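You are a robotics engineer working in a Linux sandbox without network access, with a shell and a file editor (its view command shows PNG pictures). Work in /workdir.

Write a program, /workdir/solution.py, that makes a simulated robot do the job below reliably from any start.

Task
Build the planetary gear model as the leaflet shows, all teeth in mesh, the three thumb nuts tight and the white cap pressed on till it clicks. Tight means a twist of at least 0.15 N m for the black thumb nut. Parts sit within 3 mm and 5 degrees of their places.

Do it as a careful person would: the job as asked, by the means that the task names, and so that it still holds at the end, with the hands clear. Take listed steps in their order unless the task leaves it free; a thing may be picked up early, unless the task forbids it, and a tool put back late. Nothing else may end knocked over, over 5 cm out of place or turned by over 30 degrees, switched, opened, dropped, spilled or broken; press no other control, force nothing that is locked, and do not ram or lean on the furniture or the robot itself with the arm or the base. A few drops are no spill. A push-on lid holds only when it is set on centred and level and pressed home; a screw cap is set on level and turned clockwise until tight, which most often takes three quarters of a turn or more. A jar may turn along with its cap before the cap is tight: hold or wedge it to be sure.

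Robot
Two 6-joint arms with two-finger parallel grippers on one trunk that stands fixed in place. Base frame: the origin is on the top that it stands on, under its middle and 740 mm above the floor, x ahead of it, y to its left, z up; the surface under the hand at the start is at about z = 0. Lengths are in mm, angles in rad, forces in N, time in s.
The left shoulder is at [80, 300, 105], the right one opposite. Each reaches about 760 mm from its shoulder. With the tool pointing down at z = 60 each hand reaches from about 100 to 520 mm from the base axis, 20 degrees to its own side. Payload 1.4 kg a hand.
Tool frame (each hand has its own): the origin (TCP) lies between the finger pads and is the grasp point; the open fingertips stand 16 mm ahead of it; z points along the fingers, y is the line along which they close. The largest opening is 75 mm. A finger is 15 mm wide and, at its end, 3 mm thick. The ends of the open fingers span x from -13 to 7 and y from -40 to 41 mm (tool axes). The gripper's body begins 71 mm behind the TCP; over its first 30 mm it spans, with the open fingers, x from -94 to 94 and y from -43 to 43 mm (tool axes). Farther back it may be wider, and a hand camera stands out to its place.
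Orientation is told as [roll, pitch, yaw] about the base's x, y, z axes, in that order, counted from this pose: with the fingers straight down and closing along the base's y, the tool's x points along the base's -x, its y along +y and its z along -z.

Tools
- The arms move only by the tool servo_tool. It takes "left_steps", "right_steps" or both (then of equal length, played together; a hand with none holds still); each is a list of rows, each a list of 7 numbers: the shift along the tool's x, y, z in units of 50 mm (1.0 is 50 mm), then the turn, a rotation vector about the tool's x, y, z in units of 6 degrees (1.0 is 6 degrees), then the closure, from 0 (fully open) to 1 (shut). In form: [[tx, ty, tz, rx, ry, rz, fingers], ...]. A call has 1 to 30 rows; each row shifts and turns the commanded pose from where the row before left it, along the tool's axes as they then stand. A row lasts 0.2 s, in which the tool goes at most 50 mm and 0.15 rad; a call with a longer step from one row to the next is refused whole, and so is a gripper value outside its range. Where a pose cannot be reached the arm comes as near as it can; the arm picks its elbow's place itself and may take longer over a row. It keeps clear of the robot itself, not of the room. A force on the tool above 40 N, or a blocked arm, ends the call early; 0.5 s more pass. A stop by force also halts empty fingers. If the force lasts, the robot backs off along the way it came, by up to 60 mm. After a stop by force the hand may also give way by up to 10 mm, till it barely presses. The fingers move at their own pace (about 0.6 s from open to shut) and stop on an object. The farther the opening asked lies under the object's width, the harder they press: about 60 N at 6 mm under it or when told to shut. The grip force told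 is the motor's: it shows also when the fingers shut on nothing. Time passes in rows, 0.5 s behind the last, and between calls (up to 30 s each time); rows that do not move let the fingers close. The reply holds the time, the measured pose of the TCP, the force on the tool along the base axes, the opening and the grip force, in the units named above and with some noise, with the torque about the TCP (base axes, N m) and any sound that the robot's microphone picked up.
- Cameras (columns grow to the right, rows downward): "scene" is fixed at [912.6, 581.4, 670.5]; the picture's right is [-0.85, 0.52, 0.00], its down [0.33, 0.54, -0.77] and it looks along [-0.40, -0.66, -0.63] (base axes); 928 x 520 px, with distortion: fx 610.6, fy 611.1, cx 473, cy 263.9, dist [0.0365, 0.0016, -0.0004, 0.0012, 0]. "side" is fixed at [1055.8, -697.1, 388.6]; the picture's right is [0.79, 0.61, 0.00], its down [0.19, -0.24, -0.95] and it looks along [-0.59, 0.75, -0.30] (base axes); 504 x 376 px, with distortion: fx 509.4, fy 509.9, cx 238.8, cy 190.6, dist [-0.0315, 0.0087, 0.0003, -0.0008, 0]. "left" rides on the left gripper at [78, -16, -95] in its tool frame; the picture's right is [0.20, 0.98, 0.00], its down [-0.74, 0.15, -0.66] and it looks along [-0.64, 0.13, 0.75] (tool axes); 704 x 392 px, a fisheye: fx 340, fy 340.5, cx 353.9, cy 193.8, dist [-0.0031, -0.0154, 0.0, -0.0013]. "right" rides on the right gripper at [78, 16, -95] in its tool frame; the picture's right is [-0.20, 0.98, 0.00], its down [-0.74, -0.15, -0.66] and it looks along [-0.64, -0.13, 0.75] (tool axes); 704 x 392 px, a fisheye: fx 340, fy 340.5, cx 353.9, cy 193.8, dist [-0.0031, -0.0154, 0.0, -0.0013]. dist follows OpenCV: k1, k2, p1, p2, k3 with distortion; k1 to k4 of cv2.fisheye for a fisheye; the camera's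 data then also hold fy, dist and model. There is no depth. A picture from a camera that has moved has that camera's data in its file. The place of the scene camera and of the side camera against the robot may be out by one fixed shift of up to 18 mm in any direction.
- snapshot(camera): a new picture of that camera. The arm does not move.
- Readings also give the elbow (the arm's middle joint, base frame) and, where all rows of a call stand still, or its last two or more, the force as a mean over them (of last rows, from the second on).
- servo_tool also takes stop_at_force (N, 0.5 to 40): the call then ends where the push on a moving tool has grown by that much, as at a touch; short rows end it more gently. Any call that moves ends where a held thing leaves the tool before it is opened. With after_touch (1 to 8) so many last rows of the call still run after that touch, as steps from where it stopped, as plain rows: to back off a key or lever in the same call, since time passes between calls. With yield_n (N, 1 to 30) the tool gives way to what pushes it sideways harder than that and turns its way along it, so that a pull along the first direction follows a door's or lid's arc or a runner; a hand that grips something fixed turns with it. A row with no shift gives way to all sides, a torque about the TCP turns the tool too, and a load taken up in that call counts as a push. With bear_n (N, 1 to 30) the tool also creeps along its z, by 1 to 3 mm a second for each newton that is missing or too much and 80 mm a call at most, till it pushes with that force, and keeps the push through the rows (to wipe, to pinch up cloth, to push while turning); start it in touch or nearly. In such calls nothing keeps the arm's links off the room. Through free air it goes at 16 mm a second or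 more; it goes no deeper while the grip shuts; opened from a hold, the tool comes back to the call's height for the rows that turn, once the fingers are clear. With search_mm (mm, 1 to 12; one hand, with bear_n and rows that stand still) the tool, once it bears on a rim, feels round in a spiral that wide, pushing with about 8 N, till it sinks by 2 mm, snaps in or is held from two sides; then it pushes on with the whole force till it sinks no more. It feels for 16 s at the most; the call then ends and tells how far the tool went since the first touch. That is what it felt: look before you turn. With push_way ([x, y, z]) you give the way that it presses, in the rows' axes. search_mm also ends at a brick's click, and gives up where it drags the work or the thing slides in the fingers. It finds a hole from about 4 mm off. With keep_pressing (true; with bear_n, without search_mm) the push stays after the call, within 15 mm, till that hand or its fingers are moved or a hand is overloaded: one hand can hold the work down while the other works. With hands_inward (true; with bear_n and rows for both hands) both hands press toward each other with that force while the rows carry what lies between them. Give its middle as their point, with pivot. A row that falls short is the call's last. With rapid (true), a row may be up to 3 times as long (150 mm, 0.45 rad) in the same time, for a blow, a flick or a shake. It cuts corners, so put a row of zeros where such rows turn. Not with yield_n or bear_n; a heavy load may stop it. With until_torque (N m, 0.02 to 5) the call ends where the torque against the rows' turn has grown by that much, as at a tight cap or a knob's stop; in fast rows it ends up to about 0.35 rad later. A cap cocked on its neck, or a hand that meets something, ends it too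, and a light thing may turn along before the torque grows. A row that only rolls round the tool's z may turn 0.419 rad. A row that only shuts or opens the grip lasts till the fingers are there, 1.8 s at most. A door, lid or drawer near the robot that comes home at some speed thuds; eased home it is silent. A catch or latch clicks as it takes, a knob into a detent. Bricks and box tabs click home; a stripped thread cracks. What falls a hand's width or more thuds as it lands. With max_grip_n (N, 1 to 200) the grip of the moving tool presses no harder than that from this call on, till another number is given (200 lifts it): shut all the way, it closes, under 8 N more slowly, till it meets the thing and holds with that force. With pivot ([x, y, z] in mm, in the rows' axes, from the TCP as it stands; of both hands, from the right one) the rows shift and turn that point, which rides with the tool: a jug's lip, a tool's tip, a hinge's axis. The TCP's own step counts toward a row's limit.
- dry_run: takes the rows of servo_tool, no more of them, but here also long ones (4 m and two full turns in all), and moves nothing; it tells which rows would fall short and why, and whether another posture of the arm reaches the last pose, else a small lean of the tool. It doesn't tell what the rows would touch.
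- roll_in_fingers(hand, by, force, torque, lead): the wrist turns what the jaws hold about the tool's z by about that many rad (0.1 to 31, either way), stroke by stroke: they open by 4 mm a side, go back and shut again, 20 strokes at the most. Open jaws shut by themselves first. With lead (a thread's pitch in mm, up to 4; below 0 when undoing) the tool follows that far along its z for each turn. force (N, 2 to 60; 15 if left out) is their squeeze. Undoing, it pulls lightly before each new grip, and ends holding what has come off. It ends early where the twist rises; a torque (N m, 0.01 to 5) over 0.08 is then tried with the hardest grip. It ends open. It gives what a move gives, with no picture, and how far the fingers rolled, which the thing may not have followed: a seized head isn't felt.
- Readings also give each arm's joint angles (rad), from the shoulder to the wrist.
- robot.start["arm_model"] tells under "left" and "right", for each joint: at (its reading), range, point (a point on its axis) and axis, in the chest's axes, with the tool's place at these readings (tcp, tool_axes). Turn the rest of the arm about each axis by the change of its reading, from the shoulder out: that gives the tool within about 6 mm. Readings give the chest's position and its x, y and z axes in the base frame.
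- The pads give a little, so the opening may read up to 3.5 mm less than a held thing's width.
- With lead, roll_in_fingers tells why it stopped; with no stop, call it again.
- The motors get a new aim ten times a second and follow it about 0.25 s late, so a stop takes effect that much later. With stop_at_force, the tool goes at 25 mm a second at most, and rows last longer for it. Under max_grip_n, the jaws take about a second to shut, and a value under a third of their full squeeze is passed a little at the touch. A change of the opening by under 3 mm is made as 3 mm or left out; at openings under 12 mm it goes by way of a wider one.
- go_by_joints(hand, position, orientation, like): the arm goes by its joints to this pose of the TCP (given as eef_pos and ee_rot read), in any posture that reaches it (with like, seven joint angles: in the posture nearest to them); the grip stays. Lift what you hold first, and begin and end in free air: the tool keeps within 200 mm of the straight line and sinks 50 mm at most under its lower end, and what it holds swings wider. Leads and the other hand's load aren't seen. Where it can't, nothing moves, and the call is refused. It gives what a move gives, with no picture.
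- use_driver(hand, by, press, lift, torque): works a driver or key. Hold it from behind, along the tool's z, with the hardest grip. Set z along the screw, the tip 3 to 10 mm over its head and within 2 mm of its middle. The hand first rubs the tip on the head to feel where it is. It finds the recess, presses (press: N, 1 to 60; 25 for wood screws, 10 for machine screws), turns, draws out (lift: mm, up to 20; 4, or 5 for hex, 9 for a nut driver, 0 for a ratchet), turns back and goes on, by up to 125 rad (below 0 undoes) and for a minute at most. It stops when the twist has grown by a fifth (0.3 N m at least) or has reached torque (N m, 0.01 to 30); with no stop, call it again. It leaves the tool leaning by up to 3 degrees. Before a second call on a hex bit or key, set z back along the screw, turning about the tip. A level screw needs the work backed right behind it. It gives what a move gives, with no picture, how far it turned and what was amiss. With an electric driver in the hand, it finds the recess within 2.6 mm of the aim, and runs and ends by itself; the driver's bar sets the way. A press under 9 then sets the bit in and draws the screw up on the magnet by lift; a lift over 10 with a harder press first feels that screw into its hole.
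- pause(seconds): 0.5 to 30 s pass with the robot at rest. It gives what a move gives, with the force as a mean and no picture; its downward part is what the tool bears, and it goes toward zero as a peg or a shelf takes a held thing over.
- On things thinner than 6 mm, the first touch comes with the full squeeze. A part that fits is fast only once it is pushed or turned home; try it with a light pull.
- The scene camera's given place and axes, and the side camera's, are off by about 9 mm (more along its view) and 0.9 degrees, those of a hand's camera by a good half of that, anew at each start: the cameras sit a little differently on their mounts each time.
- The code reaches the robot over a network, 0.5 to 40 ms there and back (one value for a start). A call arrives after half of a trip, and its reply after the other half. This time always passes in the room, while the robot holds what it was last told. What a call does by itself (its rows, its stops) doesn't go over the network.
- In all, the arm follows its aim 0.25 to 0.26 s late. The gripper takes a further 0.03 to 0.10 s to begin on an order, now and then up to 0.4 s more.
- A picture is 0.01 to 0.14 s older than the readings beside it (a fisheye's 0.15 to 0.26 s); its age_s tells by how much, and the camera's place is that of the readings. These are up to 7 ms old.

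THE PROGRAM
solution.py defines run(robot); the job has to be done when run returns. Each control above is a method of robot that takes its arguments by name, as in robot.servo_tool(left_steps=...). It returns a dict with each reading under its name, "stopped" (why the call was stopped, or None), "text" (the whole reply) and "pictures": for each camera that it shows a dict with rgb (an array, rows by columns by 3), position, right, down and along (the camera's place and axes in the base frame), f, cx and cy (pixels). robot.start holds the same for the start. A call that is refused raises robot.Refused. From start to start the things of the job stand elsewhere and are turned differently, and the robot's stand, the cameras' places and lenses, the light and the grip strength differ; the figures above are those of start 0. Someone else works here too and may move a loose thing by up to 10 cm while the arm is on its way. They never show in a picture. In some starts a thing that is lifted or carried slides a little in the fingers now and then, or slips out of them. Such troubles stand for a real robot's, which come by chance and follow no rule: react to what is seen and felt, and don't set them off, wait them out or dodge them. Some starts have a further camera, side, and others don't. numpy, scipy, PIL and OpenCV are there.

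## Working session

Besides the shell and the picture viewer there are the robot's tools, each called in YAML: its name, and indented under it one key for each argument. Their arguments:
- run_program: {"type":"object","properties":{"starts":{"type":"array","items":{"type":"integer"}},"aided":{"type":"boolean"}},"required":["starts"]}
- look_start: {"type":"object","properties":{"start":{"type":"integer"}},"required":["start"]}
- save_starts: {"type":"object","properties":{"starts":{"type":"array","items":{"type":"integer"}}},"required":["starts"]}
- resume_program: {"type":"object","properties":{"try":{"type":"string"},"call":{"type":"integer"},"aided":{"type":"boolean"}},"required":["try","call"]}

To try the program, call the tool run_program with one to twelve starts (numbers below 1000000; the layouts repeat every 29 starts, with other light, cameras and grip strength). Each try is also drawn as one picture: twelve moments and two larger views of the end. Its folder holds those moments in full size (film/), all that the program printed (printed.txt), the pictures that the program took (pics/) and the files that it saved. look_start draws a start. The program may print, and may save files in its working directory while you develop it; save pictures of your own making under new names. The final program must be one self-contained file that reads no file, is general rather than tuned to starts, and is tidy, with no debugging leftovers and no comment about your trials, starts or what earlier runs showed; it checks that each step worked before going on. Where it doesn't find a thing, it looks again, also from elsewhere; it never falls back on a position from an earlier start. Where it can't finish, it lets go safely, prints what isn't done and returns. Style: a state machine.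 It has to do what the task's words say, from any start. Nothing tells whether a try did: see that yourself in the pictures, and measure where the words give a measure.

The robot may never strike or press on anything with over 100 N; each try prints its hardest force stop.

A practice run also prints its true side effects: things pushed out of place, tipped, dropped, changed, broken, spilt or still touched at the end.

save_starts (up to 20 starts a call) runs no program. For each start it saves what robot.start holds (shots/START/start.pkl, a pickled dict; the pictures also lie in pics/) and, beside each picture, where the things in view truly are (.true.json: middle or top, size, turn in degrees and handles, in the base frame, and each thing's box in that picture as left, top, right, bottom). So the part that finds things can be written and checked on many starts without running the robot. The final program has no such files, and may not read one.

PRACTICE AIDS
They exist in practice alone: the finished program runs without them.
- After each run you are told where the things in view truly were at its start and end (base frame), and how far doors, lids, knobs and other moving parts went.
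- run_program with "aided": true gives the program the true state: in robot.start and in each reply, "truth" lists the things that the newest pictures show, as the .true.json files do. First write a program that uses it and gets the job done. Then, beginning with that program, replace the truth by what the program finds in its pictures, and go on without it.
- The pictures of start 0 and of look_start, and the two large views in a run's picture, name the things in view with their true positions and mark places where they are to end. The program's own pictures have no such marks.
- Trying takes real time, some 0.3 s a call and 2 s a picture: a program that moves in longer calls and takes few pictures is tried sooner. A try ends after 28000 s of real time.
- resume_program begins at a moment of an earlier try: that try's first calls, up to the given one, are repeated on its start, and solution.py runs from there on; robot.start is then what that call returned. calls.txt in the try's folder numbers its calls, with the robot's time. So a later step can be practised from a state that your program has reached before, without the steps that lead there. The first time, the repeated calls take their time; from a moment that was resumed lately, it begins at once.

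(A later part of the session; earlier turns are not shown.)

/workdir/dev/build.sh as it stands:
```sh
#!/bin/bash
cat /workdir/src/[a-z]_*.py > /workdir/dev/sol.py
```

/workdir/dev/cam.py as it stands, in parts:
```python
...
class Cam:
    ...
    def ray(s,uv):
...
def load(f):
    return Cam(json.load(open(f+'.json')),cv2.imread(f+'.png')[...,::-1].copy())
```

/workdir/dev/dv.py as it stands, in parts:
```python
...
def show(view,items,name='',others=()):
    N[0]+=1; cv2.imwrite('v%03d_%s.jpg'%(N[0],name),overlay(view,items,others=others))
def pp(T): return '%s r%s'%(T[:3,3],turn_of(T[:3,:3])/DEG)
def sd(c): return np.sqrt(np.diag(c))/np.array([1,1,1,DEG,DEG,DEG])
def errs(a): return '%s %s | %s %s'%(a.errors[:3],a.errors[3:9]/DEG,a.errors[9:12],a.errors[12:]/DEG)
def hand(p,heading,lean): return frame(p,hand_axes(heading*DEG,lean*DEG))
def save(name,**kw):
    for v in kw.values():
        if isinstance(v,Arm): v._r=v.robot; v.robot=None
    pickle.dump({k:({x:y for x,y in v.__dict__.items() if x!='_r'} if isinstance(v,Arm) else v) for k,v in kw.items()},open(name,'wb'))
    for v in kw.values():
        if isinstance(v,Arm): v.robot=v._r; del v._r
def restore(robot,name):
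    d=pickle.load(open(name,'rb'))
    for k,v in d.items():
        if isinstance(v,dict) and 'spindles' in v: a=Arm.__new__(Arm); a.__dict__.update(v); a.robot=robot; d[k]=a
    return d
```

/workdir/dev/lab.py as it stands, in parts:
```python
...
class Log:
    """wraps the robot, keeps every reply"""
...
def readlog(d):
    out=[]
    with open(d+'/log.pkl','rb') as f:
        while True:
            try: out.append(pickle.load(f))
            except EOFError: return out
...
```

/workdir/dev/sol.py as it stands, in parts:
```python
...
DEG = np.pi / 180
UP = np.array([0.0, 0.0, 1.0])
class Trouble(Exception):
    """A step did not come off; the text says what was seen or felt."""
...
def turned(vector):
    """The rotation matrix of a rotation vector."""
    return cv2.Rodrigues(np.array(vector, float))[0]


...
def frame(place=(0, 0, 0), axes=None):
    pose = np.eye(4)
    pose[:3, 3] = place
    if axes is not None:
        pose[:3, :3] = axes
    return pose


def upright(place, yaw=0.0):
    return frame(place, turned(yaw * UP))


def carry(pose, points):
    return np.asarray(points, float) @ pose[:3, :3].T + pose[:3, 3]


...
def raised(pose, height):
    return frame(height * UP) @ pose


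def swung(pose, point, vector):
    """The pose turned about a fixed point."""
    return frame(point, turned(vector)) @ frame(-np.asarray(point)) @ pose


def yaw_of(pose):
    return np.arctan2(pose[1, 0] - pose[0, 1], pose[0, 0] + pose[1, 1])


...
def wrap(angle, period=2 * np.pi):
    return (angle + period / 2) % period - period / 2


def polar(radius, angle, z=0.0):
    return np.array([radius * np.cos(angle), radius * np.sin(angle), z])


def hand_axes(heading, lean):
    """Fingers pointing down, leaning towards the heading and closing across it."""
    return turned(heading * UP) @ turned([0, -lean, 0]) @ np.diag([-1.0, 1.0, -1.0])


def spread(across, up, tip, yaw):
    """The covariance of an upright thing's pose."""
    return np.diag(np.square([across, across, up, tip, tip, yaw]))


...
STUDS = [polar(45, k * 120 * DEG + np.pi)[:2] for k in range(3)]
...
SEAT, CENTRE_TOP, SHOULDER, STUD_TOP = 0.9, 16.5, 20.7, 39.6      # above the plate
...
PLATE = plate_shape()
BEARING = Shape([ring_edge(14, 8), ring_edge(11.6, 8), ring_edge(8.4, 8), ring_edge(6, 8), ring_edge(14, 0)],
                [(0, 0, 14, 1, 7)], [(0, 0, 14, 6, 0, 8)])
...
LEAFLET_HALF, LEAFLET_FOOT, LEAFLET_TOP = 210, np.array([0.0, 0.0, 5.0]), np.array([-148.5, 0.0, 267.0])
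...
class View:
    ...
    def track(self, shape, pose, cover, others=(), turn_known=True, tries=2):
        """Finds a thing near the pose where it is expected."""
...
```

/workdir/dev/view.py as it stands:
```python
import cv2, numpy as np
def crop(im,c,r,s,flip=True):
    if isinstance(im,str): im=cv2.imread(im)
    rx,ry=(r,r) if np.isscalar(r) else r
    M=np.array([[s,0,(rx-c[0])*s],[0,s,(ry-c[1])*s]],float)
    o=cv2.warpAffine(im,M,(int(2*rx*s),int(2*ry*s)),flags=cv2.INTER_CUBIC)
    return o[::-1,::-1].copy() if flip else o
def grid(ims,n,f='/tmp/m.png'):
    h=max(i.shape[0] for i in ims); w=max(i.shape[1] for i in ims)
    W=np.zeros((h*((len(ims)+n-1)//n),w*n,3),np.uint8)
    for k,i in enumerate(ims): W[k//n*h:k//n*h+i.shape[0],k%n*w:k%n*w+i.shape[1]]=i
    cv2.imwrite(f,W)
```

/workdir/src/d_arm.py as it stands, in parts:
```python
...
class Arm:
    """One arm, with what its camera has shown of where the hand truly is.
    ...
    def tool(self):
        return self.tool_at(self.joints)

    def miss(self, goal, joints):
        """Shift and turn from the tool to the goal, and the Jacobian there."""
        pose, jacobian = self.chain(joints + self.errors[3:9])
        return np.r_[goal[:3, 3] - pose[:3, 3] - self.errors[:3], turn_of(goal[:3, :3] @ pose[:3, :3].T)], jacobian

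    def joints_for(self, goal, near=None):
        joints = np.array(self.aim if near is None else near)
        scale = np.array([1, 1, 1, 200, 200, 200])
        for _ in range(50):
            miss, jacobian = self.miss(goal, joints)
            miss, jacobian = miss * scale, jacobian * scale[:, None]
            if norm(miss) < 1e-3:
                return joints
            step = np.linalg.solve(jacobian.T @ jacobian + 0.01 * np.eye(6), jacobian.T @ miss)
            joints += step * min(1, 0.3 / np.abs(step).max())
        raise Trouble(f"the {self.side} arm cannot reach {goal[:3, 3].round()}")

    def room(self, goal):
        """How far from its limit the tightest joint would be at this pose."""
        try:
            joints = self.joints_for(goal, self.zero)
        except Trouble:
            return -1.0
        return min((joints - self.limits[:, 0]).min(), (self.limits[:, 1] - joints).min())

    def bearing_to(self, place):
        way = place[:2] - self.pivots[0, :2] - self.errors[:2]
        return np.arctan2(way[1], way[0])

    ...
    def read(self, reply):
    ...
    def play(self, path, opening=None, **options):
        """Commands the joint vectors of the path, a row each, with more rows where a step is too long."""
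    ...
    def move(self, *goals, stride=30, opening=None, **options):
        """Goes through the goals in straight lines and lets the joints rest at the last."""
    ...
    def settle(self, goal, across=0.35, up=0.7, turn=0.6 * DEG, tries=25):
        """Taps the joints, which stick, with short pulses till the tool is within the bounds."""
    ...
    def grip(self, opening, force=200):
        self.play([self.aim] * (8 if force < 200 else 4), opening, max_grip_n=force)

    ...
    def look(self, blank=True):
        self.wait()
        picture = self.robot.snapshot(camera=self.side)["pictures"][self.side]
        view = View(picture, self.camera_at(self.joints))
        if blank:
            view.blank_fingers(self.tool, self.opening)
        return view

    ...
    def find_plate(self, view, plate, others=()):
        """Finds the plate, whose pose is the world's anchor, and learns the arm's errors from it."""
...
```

```bash
cd /workdir/runs/011_start0; ls pics | grep png | tr '\n' ' '; tail -12 calls.txt | cut -c1-150; cd ../../dev; python -c "
from view import *; import glob
fs=sorted(glob.glob('../runs/011_start0/pics/*_scene.png'))[1:]
ims=[cv2.imread(f)[:400,420:] for f in fs]+[cv2.imread(f) for f in sorted(glob.glob('../runs/011_start0/pics/*_side.png'))[1:]]
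grid(ims,3)"
```

```text
060_right.png 061_scene.png 066_right.png 067_scene.png 071_right.png 073_scene.png 074_side.png 079_scene.png 080_side.png 59 79.2 s snapshot
60 80.7 s servo_tool
61 80.7 s snapshot
62 80.8 s snapshot
63 82.7 s servo_tool
64 84.8 s servo_tool
65 86.6 s servo_tool
66 86.6 s snapshot
67 86.6 s snapshot
68 89.6 s servo_tool
69 91.5 s servo_tool
70 93.2 s servo_tool
```

View /tmp/m.png

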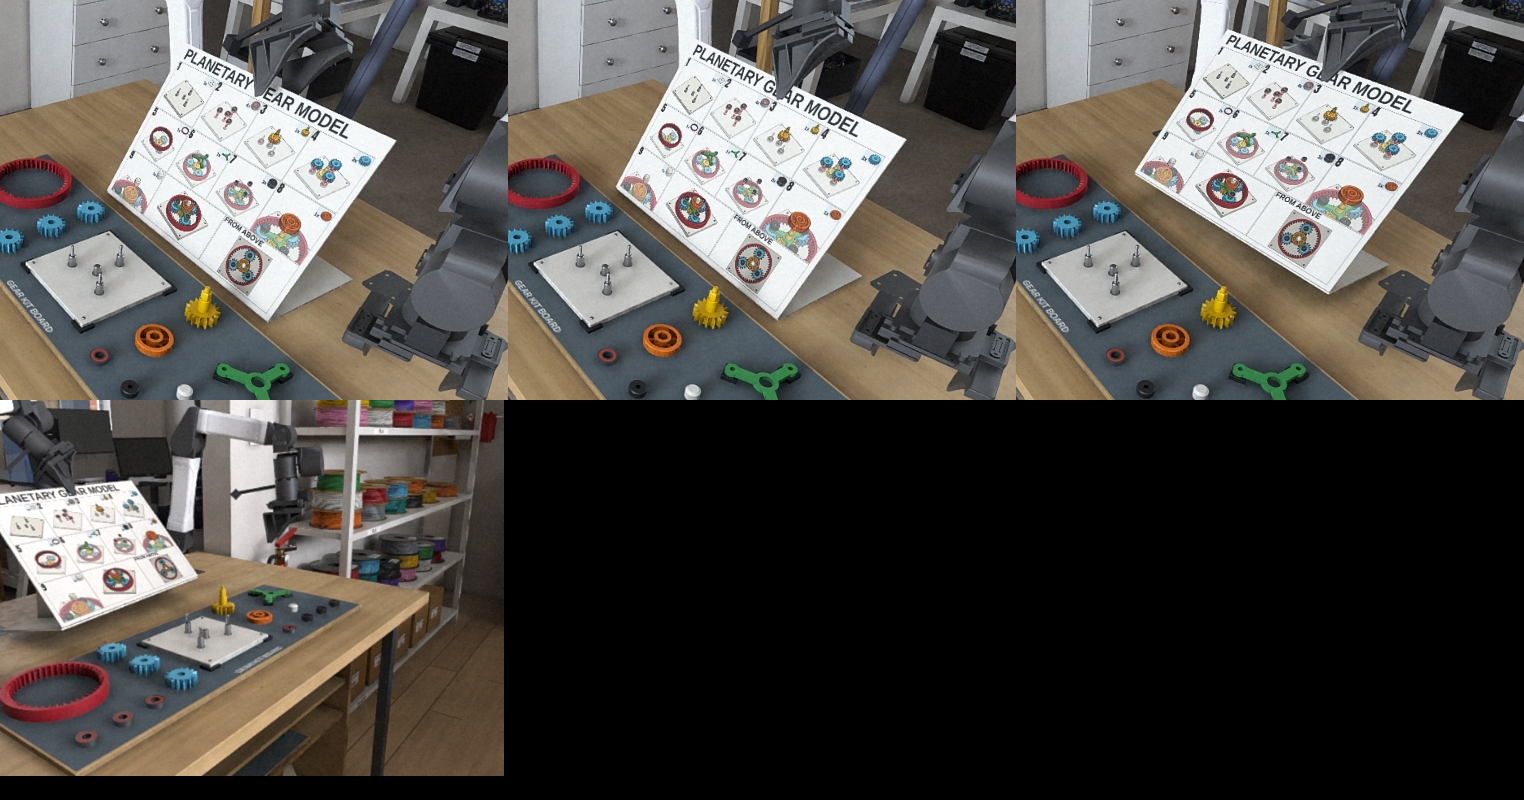

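```bash
cd /workdir/dev; python -c "
from dv import *
L=readlog('../runs/011_start0')
for n,name,kw,o in L[-7:]:
    if name=='servo_tool': print(n,o['right_eef_pos'],o['right_joint angles'],o['right_elbow'],o['right_force'],o['right_gripper_width'],[l for l in o['text'].split('\n') if not l.startswith(('left','right_','chest','time'))])
print(L[0][3]['arm_model']['right']['range'],L[0][3]['arm_model']['right']['axis'])
"; ls ../runs/011_start0/film
```

```text
30 [91.6, -19.5, 262.5] [1.845, -0.134, 0.0, 1.548, 1.302, 2.208, -0.213] [64.0, -315.1, 367.0] [5.1, -0.8, -5.3] 3.4 ["right joints allow a turn about the tool's z of: [2.269, -0.873]"]
31 [82.0, -25.0, 267.9] [1.906, -0.07, 0.0, 1.47, 1.428, 2.274, -0.115] [59.1, -299.0, 368.0] [15.2, -3.6, -9.3] 3.2 ["right hand out of reach, approached as far as the arm can: row 6 (row 6: the arm would meet the robot's body; short by 5.0 mm and 0.017 rad)", "right joints allow a turn about the tool's z of: [1.745, 0.0]", 'the right forearm leant on something, up to 13 N']
34 [83.2, -22.4, 262.3] [1.899, -0.068, 0.0, 1.492, 1.403, 2.271, -0.133] [59.0, -298.0, 367.9] [5.7, 3.4, 6.3] 2.9 ["right hand out of reach, approached as far as the arm can: row 12 (row 12: the arm would meet the robot's body; short by 4.0 mm and 0.017 rad)", "right joints allow a turn about the tool's z of: [1.745, 0.0]", 'the right forearm leant on something, up to 12 N']
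35 [75.6, -21.0, 256.2] [1.899, -0.07, 0.0, 1.499, 1.386, 2.239, -0.056] [60.1, -299.0, 368.0] [4.7, 1.8, 5.5] 74.9 ["right joints allow a turn about the tool's z of: [1.92, 0.0]", 'the right forearm leant on something, up to 12 N']
36 [75.1, -14.2, 275.0] [1.902, 0.028, 0.0, 1.326, 1.517, 2.262, -0.042] [51.1, -274.1, 369.0] [-2.9, 5.3, 5.8] 74.9 ["right hand out of reach, approached as far as the arm can: row 6 (row 6: the arm would meet the robot's body; short by 11.0 mm and 0.035 rad)", "right joints allow a turn about the tool's z of: [1.92, -0.175]", 'the right forearm leant on something, up to 11 N', 'stops so far: 1', "stopped in row 6 (right hand): the arm was blocked (arm near the robot's body); the commanded pose is now the measured one"]
[[-2.58309, 3.01942], [-1.53589, 2.05949], [0.0, 0.0], [0.03491, 3.05433], [-1.53589, 1.53589], [0.03491, 3.10669], [-2.05949, 2.05949]] [[0.0, 0.0, 1.0], [-0.01, 1.0, 0.0], [0.0, 0.0, 0.0], [-0.01, 1.0, 0.0], [-0.01, 1.0, 0.0], [-0.9999, -0.01, 0.0044], [-0.0046, 0.0182, -0.9998]]
00_0s.png
01_13s.png
02_20s.png
03_34s.png
04_48s.png
05_54s.png
06_66s.png
07_69s.png
08_79s.png
09_87s.png
10_87s.png
11_93s.png
```

View /workdir/runs/011_start0/film.png

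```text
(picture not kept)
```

```bash
cd /workdir/dev; python -c "
from view import *; import glob
fs=sorted(glob.glob('../runs/011_start0/pics/*_right.png'))[-3:]
print(fs)
ims=[cv2.imread(f) for f in fs[:2]]+[cv2.imread('../shots/%d/pics/000_scene.png'%s)[:392,224:] for s in(3,7)]
grid(ims,2)"
```

```text
['../runs/011_start0/pics/060_right.png', '../runs/011_start0/pics/066_right.png', '../runs/011_start0/pics/071_right.png']
```

View /tmp/m.png

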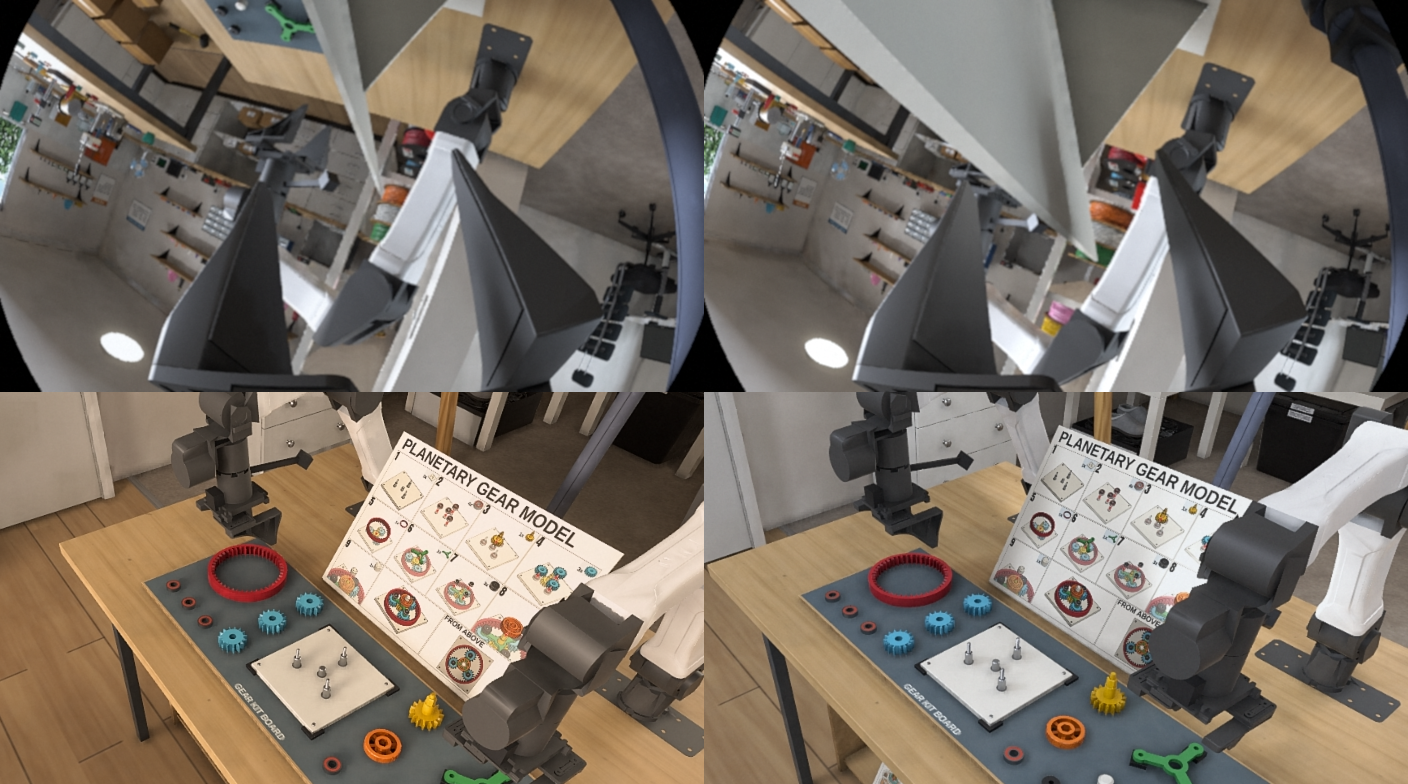

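```bash
cd /workdir && python - <<'E'
p='src/d_arm.py'; s=open(p).read()
s=s.replace("""            if norm(miss) < 1e-3:
                return joints
""","""            if norm(miss) < 1e-3:
                return self.limits.mean(1) + wrap(joints - self.limits.mean(1))
""")
open(p,'w').write(s)
E
dev/build.sh; cd dev; cat > mast.py <<'E'
from dv import *
from cam import load
c=load('../runs/003_start0/pics/032_scene')
for uv in((765,105),(781,112),(772,85),(808,3),(828,3)):
    d=c.ray(np.array(uv,float))@c.R.T; print(uv,c.p+d*(-c.p[1]/d[1]))
class R: start=readlog('../runs/010_start0')[0][3]
a=Arm(R,'right')
def links(q):
    pose=np.eye(4);P=[]
    for pv,sp,an in zip(a.pivots,a.spindles,q-a.zero):
        P.append(carry(pose,pv)); ax=turned(sp*an); pose=pose@frame(pv-ax@pv,ax)
    return np.array(P)
print(links(np.array([1.906,-.07,1.47,1.428,2.274,-.115])))
u=np.array([-.493,0,.87])
for lam in(25,35):
  for oy in(0,-60,-100,-130):
    for sh in((0,0,0),(-60,20,30),(-120,20,30),(-120,20,0)):
        G=frame(np.array([140.5,-20+oy,267])-10*u+sh,turned([0,-29.5*DEG,0])@hand_axes(90*DEG,lam*DEG)); q=a.joints_for(G,a.zero+[1.6,-.5,0,0,.4,0]); P=links(q)
        print(lam,oy,sh,q,P[2].round(),P[3].round(),P[4].round())
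E
python mast.py
```

```text
(765, 105) [-22.97   0.   213.74]
(781, 112) [-76.7    0.   187.36]
(772, 85) [-23.92   0.   248.68]
(808, 3) [-45.57   0.   374.  ]
(828, 3) [-98.72   0.   365.2 ]
[[  60.   -300.1    64.2 ]
 [  53.42 -281.21  105.1 ]
 [  59.43 -298.67  368.45]
 [ -16.63  -80.32  469.27]
 [ -36.52  -23.26  411.04]
 [  -5.29  -43.43  373.28]]
25 0 (0, 0, 0) [ 1.56 -0.13  1.52  1.26  2.03 -0.24] [  60. -315.  367.] [ 62. -86. 471.] [ 62. -16. 424.]
25 0 (-60, 20, 30) [ 1.78  0.06  1.19  1.51  2.12 -0.02] [  53. -266.  369.] [  8. -58. 504.] [ -6.   5. 450.]
25 0 (-120, 20, 30) [1.98 0.18 1.03 1.67 2.19 0.21] [  33. -239.  365.] [-50. -48. 507.] [-73.   5. 446.]
25 0 (-120, 20, 0) [1.98 0.11 1.25 1.52 2.19 0.21] [  41. -256.  368.] [-50. -48. 477.] [-73.   5. 416.]
25 -60 (0, 0, 0) [ 1.56 -0.34  1.67  1.32  2.03 -0.25] [  59. -369.  354.] [  62. -146.  471.] [ 62. -76. 424.]
25 -60 (-60, 20, 30) [ 1.84 -0.15  1.37  1.56  2.14  0.05] [  65. -318.  366.] [   9. -115.  505.] [ -8. -55. 449.]
25 -60 (-120, 20, 30) [ 2.08 -0.01  1.24  1.73  2.21  0.33] [  52. -286.  369.] [ -51. -102.  508.] [-77. -57. 443.]
25 -60 (-120, 20, 0) [ 2.08 -0.08  1.44  1.59  2.21  0.33] [  60. -300.  368.] [ -51. -102.  478.] [-77. -57. 413.]
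25 -100 (0, 0, 0) [ 1.56 -0.48  1.74  1.38  2.03 -0.25] [  59. -401.  340.] [  62. -186.  471.] [  62. -116.  425.]
25 -100 (-60, 20, 30) [ 1.9  -0.26  1.46  1.63  2.16  0.12] [  76. -347.  360.] [   9. -152.  506.] [-10. -95. 448.]
25 -100 (-120, 20, 30) [ 2.18 -0.12  1.33  1.81  2.22  0.45] [  66. -309.  367.] [ -53. -137.  509.] [-80. -98. 440.]
25 -100 (-120, 20, 0) [ 2.18 -0.18  1.52  1.68  2.22  0.45] [  75. -322.  365.] [ -53. -137.  479.] [-80. -98. 410.]
25 -130 (0, 0, 0) [ 1.55 -0.57  1.78  1.44  2.03 -0.25] [  58. -423.  327.] [  61. -216.  471.] [  63. -146.  425.]
25 -130 (-60, 20, 30) [ 1.96 -0.34  1.5   1.71  2.18  0.19] [  86. -364.  354.] [  10. -179.  507.] [ -13. -125.  446.]
25 -130 (-120, 20, 30) [ 2.27 -0.18  1.38  1.9   2.23  0.57] [  77. -321.  365.] [ -56. -163.  510.] [ -83. -130.  437.]
25 -130 (-120, 20, 0) [ 2.27 -0.24  1.57  1.77  2.23  0.57] [  88. -333.  361.] [ -56. -163.  480.] [ -83. -130.  407.]
35 0 (0, 0, 0) [ 1.54 -0.3   1.71  1.05  1.97 -0.34] [  58. -358.  357.] [  65. -126.  456.] [ 67. -49. 424.]
35 0 (-60, 20, 30) [ 1.79 -0.13  1.43  1.26  2.12 -0.11] [  63. -314.  367.] [ 15. -99. 491.] [ -1. -27. 451.]
35 0 (-120, 20, 30) [ 2.01 -0.02  1.3   1.4   2.23  0.12] [  53. -286.  369.] [-40. -89. 495.] [-69. -27. 446.]
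35 0 (-120, 20, 0) [ 2.01 -0.07  1.49  1.27  2.23  0.12] [  59. -299.  368.] [-40. -89. 465.] [-69. -27. 416.]
35 -60 (0, 0, 0) [ 1.53 -0.51  1.82  1.14  1.96 -0.34] [  56. -408.  336.] [  64. -186.  456.] [  67. -109.  424.]
35 -60 (-60, 20, 30) [ 1.86 -0.32  1.56  1.35  2.15 -0.04] [  78. -360.  356.] [  17. -156.  492.] [ -4. -87. 449.]
35 -60 (-120, 20, 30) [ 2.13 -0.18  1.43  1.52  2.27  0.26] [  74. -323.  365.] [ -40. -142.  498.] [-74. -88. 443.]
35 -60 (-120, 20, 0) [ 2.13 -0.23  1.61  1.4   2.27  0.26] [  82. -335.  362.] [ -40. -142.  468.] [-74. -88. 413.]
35 -100 (0, 0, 0) [ 1.52 -0.64  1.87  1.22  1.95 -0.36] [  53. -437.  317.] [  64. -227.  456.] [  67. -149.  424.]
35 -100 (-60, 20, 30) [ 1.94 -0.43  1.61  1.46  2.19  0.04] [  92. -383.  346.] [  19. -193.  494.] [  -7. -127.  448.]
35 -100 (-120, 20, 30) [ 2.25 -0.26  1.48  1.66  2.31  0.41] [  90. -337.  360.] [ -42. -174.  500.] [ -78. -130.  439.]
35 -100 (-120, 20, 0) [ 2.25 -0.32  1.66  1.54  2.31  0.41] [  99. -349.  356.] [ -42. -174.  470.] [ -78. -130.  409.]
35 -130 (0, 0, 0) [ 1.51 -0.73  1.89  1.29  1.94 -0.37] [  50. -456.  302.] [  63. -257.  456.] [  68. -179.  424.]
35 -130 (-60, 20, 30) [ 2.02 -0.49  1.63  1.56  2.23  0.13] [ 106. -395.  338.] [  20. -218.  496.] [ -10. -157.  446.]
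35 -130 (-120, 20, 30) [ 2.37 -0.3   1.5   1.79  2.34  0.57] [ 102. -341.  357.] [ -46. -197.  502.] [ -82. -162.  435.]
35 -130 (-120, 20, 0) [ 2.37 -0.36  1.68  1.67  2.34  0.57] [ 113. -352.  352.] [ -46. -197.  472.] [ -82. -162.  405.]
```

```bash
cd /workdir && cat > solution.py <<'E'
import sys; sys.path.insert(0,'/workdir/dev')
from dv import *
def run(robot):
    r=Log(robot); d=restore(r,'/workdir/runs/010_start0/s.pkl'); a=d['right']; b=d['left']
    F=np.array([0,-.35,1.45,1.25,1.57,0])
    def fold(a,az):
        q=F.copy(); a.play([q]); q=q.copy(); q[0]=az; a.play([q,q])
    fold(b,-.9)
    u=np.array([-.493,0,.87])
    def pinch(L): return L@frame(LEAFLET_TOP-10*u+(0,-40,0),turned([0,-29.5*DEG,0])@hand_axes(90*DEG,35*DEG))
    def shift(L0,L1):
        G=pinch(L0); H=frame(65*u)@G; P=pinch(L1)
        q=F.copy(); q[0]=1.5; a.play([q]); a.move(H); a.move(G,stride=15); a.settle(G,2,3,2*DEG)
        a.grip(0,40); print(a.opening,pp(inv(G)@a.tool),a.joints)
        M=frame((L1[0,3]-L0[0,3],0,0))@G
        a.move(raised(M,4),raised(P,4),stride=8); print(a.tool[:3,3]-P[:3,3],a.force,a.joints)
        a.grip(75); a.move(frame(65*u)@P,stride=15); a.play([q]); r.snapshot(camera='scene')
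    fold(a,0)
    L0=upright((289,-20,0)); L1=upright((307,100,0)); L2=upright((307,-100,0))
    shift(L0,L1); shift(L1,L2); shift(L2,L1)
    a.play([F]); a.move(hand((400,-300,140),0,15)); r.snapshot(camera='scene'); r.snapshot(camera='side')
    save('s.pkl',**d)
    for n,name,kw,o in readlog('.'):
        for l in o.get('text','').split('\n'):
            if 'leant' in l or 'reach' in l: print(n,l)
E
```

```text
(no output)
```

resume_program:
  try: "010_start0"
  call: 34

```text
start 0: the program ran to its end; ended at 126 s after 38 calls; force stops 0; side effects: none; picture: runs/012_start0/film.png
truly, at the start (base frame, mm): sealed bearing middle [555.0, 125.0, 13.0], turned 90.0 degrees; sealed bearing middle [555.0, -240.0, 13.0], turned 90.0 degrees; sealed bearing middle [555.0, -300.0, 13.0], turned 90.0 degrees; sealed bearing middle [555.0, -360.0, 13.0], turned 90.0 degrees; sun gear middle [375.0, 135.0, 39.0], turned 90.0 degrees; planet gear middle [370.0, -170.0, 18.0], turned 90.0 degrees; planet gear middle [455.0, -170.0, 18.0], turned 90.0 degrees; planet gear middle [540.0, -170.0, 18.0], turned 90.0 degrees; ring gear middle [415.0, -312.0, 19.0], turned 90.0 degrees; planet carrier middle [394.0, 275.0, 20.0], turned 90.0 degrees; hand wheel middle [470.0, 140.0, 16.0], turned 90.0 degrees; black thumb nut middle [555.0, 195.0, 16.0], turned 90.0 degrees; black thumb nut middle [555.0, 255.0, 16.0], turned 90.0 degrees; black thumb nut middle [555.0, 315.0, 16.0], turned 90.0 degrees; shaft cap middle [495.0, 235.0, 16.0], turned 90.0 degrees; gear model base middle [460.0, -20.0, 34.0], turned 90.0 degrees
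truly, at the end (base frame, mm): sealed bearing middle [555.0, 125.0, 13.0], turned 90.0 degrees; sealed bearing middle [555.0, -240.0, 13.0], turned 90.0 degrees; sealed bearing middle [555.0, -300.0, 13.0], turned 90.0 degrees; sealed bearing middle [555.0, -360.0, 13.0], turned 90.0 degrees; sun gear middle [375.0, 135.0, 39.0], turned 90.0 degrees; planet gear middle [370.0, -170.0, 18.0], turned 90.0 degrees; planet gear middle [455.0, -170.0, 18.0], turned 90.0 degrees; planet gear middle [540.0, -170.0, 18.0], turned 90.0 degrees; ring gear middle [415.0, -312.0, 19.0], turned 90.0 degrees; planet carrier middle [394.0, 275.0, 20.0], turned 90.0 degrees; hand wheel middle [470.0, 140.0, 16.0], turned 90.0 degrees; black thumb nut middle [555.0, 195.0, 16.0], turned 90.0 degrees; black thumb nut middle [555.0, 255.0, 16.0], turned 90.0 degrees; black thumb nut middle [555.0, 315.0, 16.0], turned 90.0 degrees; shaft cap middle [495.0, 235.0, 16.0], turned 90.0 degrees; gear model base middle [460.0, -20.0, 34.0], turned 90.0 degrees
2.8 [-1.4  -0.69 -0.66] r[0.38 0.5  0.14] [ 1.46 -0.42  1.8   1.11  1.92 -0.46]
[ 2.79 -1.05  2.87] [ 1.1 -1.4  0.2] [ 1.43  0.01  1.46  1.    1.89 -0.48]
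2.8 [ 0.06 -3.11 -1.59] r[0.41 0.23 0.33] [ 1.43  0.01  1.46  1.    1.9  -0.47]
[-3.5  -4.66  1.77] [ 0.2 -1.8 -2.9] [ 1.22 -0.68  1.89  1.24  1.74 -0.65]
2.8 [-1.83  2.19 -1.34] r[-0.43  0.7  -0.18] [ 1.24 -0.67  1.9   1.22  1.76 -0.63]
[ 2.07 -4.42  1.86] [ 2.  -2.  -0.3] [ 1.43  0.01  1.46  1.02  1.89 -0.47]
```

```bash
cd /workdir/dev; python -c "
from view import *; import glob
fs=sorted(glob.glob('../runs/012_start0/pics/*_scene.png'))[1:]
grid([cv2.imread(f)[:,228:] for f in fs],2)"
```

```text
(no output)
```

View /tmp/m.png

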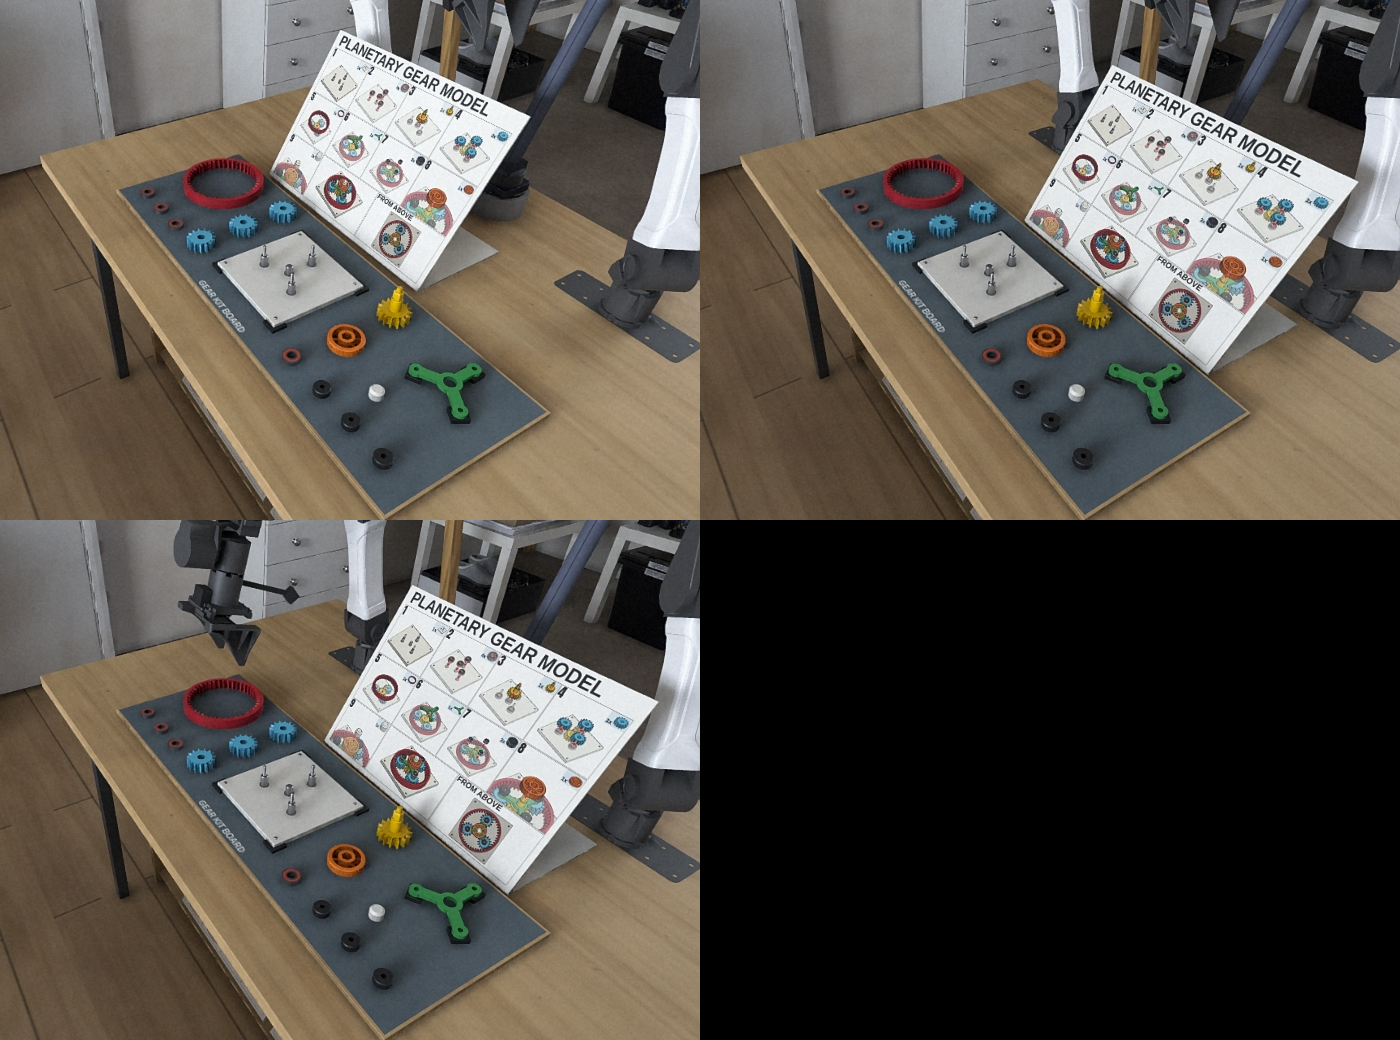

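```bash
cd /workdir && cat > dev/ex.py <<'E'
from dv import *
PLATE0=upright((460,-20,18.4))
FOLD=np.array([0,-.35,1.45,1.25,1.57,0])
def report():
    for n,name,kw,o in readlog('.'):
        for l in o.get('text','').split('\n'):
            if n and not l.startswith(('left_','right_','time_s','chest','left joints','right joints','stops so')) and l.strip() and name!='snapshot': print(n,l[:200])
def grasp(at,heading,lean,back=4):
    R=hand_axes(heading,lean); return frame(at-polar(back,heading)-R@(5.5,0,16),R)
def eased(a,T,margin=.06):
    az=a.bearing_to(T[:3,3])
    for k in range(16):
        S=swung(T,T[:3,3],polar(-k*2*DEG,az+np.pi/2))
        if a.room(S)>margin: return S
    raise Trouble('reach')
def least_lean(a,spots,low=16):
    for l in range(low,45):
        if all(a.room(grasp(np.array(p,float),a.bearing_to(np.array(p))+t,l*DEG))>.09 for p,t in spots): return l*DEG
def travel(a,T,z=125):
    p=a.tool; h=max(z,p[2,3],T[2,3])
    a.move(eased(a,raised(p,max(0,z-p[2,3]))),eased(a,raised(T,max(0,z-T[2,3]))),eased(a,T))
def pick(a,shape,pose,floor,lean,width,turn=0,off=(0,0,0),force=40,others=(),back=4,heading=None,over=35,yawsd=.01,known=False):
    hd=a.bearing_to(pose[:3,3])+turn if heading is None else heading
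    G=lambda pose:grasp(carry(pose,off)+floor*UP,hd,lean,back)
    travel(a,raised(G(pose),over)); v=a.look(); f=v.track(shape,pose,spread(5,3,.4*DEG,yawsd),others,known); show(v,[(shape,f.pose)],'far'); print('far %.2f %d'%(f.support,f.count),pp(f.pose)); pose=f.pose
    a.move(raised(G(pose),10),stride=10,opening=min(75,width+20)); a.settle(raised(G(pose),10),1.5,2.5,1*DEG)
    v=a.look(); f=v.track(shape,pose,spread(2,2,.4*DEG,2*DEG if shape.marks else .01),others); show(v,[(shape,f.pose)],'near'); print('near %.2f %d'%(f.support,f.count),pp(f.pose),sd(f.cover))
    pose=upright(f.pose[:3,3],yaw_of(f.pose))
    a.move(raised(G(pose),2),stride=4); t=time.time(); ok=a.settle(G(pose),.6,.7); print('settle',ok,'%.1fs'%(time.time()-t),a.miss(G(pose),a.joints)[0][:3])
    held=inv(a.tool)@pose; a.grip(0,force); print('grip',a.opening,a.miss(G(pose),a.joints)[0][:3])
    v=a.look(); f=v.track(shape,a.tool@held,spread(1.5,1,1.5*DEG,2*DEG if shape.marks else .01)); show(v,[(shape,f.pose)],'grip'); print('gripped %.2f %d'%(f.support,f.count),pp(f.pose)); held=inv(a.tool)@f.pose
    a.move(eased(a,raised(a.tool,40)),stride=10)
    v=a.look(); f=v.track(shape,a.tool@held,spread(1.5,1,1.5*DEG,2*DEG if shape.marks else .01)); show(v,[(shape,f.pose)],'lift'); h2=inv(a.tool)@f.pose; print('lifted %.2f %d'%(f.support,f.count),pp(inv(held)@h2),sd(f.cover),'in hand',h2[:3,3])
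    return h2
def sight(a,shape,held,built,name=''):
    v=a.look(); oth=[(s,PLATE0@T) for s,T in built]
    g=v.track(shape,a.tool@held,spread(1,1,1*DEG,1*DEG if shape.marks else .01),[(PLATE,PLATE0)]+oth); in_cam=inv(v.pose)@g.pose
    f=a.find_plate(v,PLATE0,oth+[(shape,g.pose)]); h2=inv(a.tool)@v.pose@in_cam
    show(v,[(PLATE,f.pose),(shape,a.tool@h2)],name,oth+[(shape,a.tool@h2)])
    print(name,'plate %.2f %d'%(f.support,f.count),pp(inv(PLATE0)@f.pose),'held %.2f %d'%(g.support,g.count),pp(inv(held)@h2),'| part on plate',pp(inv(f.pose)@a.tool@h2))
    return f.pose,h2
def goal_for(a,spot,held,heading=None):
    """tool pose that puts the held part on the spot; with a heading the part's turn is free"""
    T=spot@inv(held)
    if heading is not None: T=swung(T,spot[:3,3],spot[:3,2]*wrap(heading-np.arctan2(-T[0,1],T[1,1])))
    return T
def rel(a,plate,held,at): 
    T=inv(plate)@a.tool@held; return '%s tip %s F %s'%(T[:3,3]-(*at,0),T[:2,2]/DEG,a.force)
E
cat > solution.py <<'E'
import sys; sys.path.insert(0,'/workdir/dev')
from ex import *
def run(robot):
    r=Log(robot); d=restore(r,'/workdir/runs/012_start0/s.pkl'); a=d['right']
    for p,hd,ln in(((460,-20,110),35,25),((500,-60,100),-10,28),((480,10,90),70,30),((440,-30,85),30,10)):
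        a.move(eased(a,hand(p,hd,ln))); v=a.look(); f=a.find_plate(v,PLATE0); print('%.2f %d'%(f.support,f.count),pp(inv(PLATE0)@f.pose),errs(a)); show(v,[(PLATE,f.pose)])
    built=[]
    for src,at,top in(((555,-240),(0,0),CENTRE_TOP),((555,-300),STUDS[0],SHOULDER),((555,-360),STUDS[1],SHOULDER)):
        pose=upright((*src,9)); dst=carry(PLATE0,(*at,0)); lean=least_lean(a,[((*src,25),0),(dst+(0,0,45),0)]); print('lean',lean/DEG)
        held=pick(a,BEARING,pose,1.0,lean,28); hd=a.bearing_to(dst)
        spot=lambda plate,z:goal_for(a,plate@frame((*at,z)),held,hd)
        travel(a,spot(PLATE0,STUD_TOP+12)); plate,held=sight(a,BEARING,held,built,'high')
        a.settle(spot(plate,STUD_TOP+8),1,3,1*DEG); a.move(spot(plate,top+4),stride=4); a.settle(spot(plate,top+3),1,1.5); plate,held=sight(a,BEARING,held,built,'low')
        print(a.settle(spot(plate,top+1.5)),rel(a,plate,held,at))
        for z in(top-3,top-9,3):
            a.move(spot(plate,z),stride=2); print(z,rel(a,plate,held,at))
        plate,held=sight(a,BEARING,held,built,'in')
        a.grip(45); a.move(raised(a.tool,50),stride=10); v=a.look(); f=a.find_plate(v,PLATE0,[(s,PLATE0@T) for s,T in built]); g=v.track(BEARING,f.pose@frame((*at,2)),spread(.5,4,1*DEG,.01),[(PLATE,f.pose)]); print('end %.2f'%g.support,pp(inv(f.pose)@g.pose)); show(v,[(BEARING,g.pose)],'end')
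        built.append((BEARING,frame((*at,SEAT))))
    a.move(eased(a,raised(a.tool,40))); save('s.pkl',**d); report()
E
tail -1 runs/012_start0/calls.txt
```

```text
72 126.4 s snapshot
```

```bash
cd /workdir; ls; ls dev src runs; cat dev/build.sh; wc -l src/* dev/*.py; cat solution.py
```

```text
dev
pics
runs
shots
solution.py
src
start0
dev:
__pycache__
ba.pkl
ba.py
build.sh
cam.py
dv.py
ex.py
fing.py
fing2.py
fit.py
kd.pkl
kfit.py
kid.py
kin.py
lab.py
leaf1.py
mast.py
pl.py
plot.py
sol.py
view.py
zoom.py

runs:
003_start0
004_start0
005_start0
005_start3
006_start0
007_start0
008_start0
008_start11
008_start5
009_start0
009_start1
009_start2
009_start3
010_start0
011_start0
012_start0

src:
a_geometry.py
b_shapes.py
c_vision.py
d_arm.py
#!/bin/bash
cat /workdir/src/[a-z]_*.py > /workdir/dev/sol.py
   86 src/a_geometry.py
  136 src/b_shapes.py
  180 src/c_vision.py
  245 src/d_arm.py
   30 dev/ba.py
   28 dev/cam.py
   30 dev/dv.py
   48 dev/ex.py
   28 dev/fing.py
   26 dev/fing2.py
  112 dev/fit.py
   30 dev/kfit.py
   19 dev/kid.py
   43 dev/kin.py
   43 dev/lab.py
   41 dev/leaf1.py
   19 dev/mast.py
    4 dev/pl.py
   13 dev/plot.py
  647 dev/sol.py
   12 dev/view.py
   12 dev/zoom.py
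 1832 total
import sys; sys.path.insert(0,'/workdir/dev')
from ex import *
def run(robot):
    r=Log(robot); d=restore(r,'/workdir/runs/012_start0/s.pkl'); a=d['right']
    for p,hd,ln in(((460,-20,110),35,25),((500,-60,100),-10,28),((480,10,90),70,30),((440,-30,85),30,10)):
        a.move(eased(a,hand(p,hd,ln))); v=a.look(); f=a.find_plate(v,PLATE0); print('%.2f %d'%(f.support,f.count),pp(inv(PLATE0)@f.pose),errs(a)); show(v,[(PLATE,f.pose)])
    built=[]
    for src,at,top in(((555,-240),(0,0),CENTRE_TOP),((555,-300),STUDS[0],SHOULDER),((555,-360),STUDS[1],SHOULDER)):
        pose=upright((*src,9)); dst=carry(PLATE0,(*at,0)); lean=least_lean(a,[((*src,25),0),(dst+(0,0,45),0)]); print('lean',lean/DEG)
        held=pick(a,BEARING,pose,1.0,lean,28); hd=a.bearing_to(dst)
        spot=lambda plate,z:goal_for(a,plate@frame((*at,z)),held,hd)
        travel(a,spot(PLATE0,STUD_TOP+12)); plate,held=sight(a,BEARING,held,built,'high')
        a.settle(spot(plate,STUD_TOP+8),1,3,1*DEG); a.move(spot(plate,top+4),stride=4); a.settle(spot(plate,top+3),1,1.5); plate,held=sight(a,BEARING,held,built,'low')
        print(a.settle(spot(plate,top+1.5)),rel(a,plate,held,at))
        for z in(top-3,top-9,3):
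            a.move(spot(plate,z),stride=2); print(z,rel(a,plate,held,at))
        plate,held=sight(a,BEARING,held,built,'in')
        a.grip(45); a.move(raised(a.tool,50),stride=10); v=a.look(); f=a.find_plate(v,PLATE0,[(s,PLATE0@T) for s,T in built]); g=v.track(BEARING,f.pose@frame((*at,2)),spread(.5,4,1*DEG,.01),[(PLATE,f.pose)]); print('end %.2f'%g.support,pp(inv(f.pose)@g.pose)); show(v,[(BEARING,g.pose)],'end')
        built.append((BEARING,frame((*at,SEAT))))
    a.move(eased(a,raised(a.tool,40))); save('s.pkl',**d); report()
```

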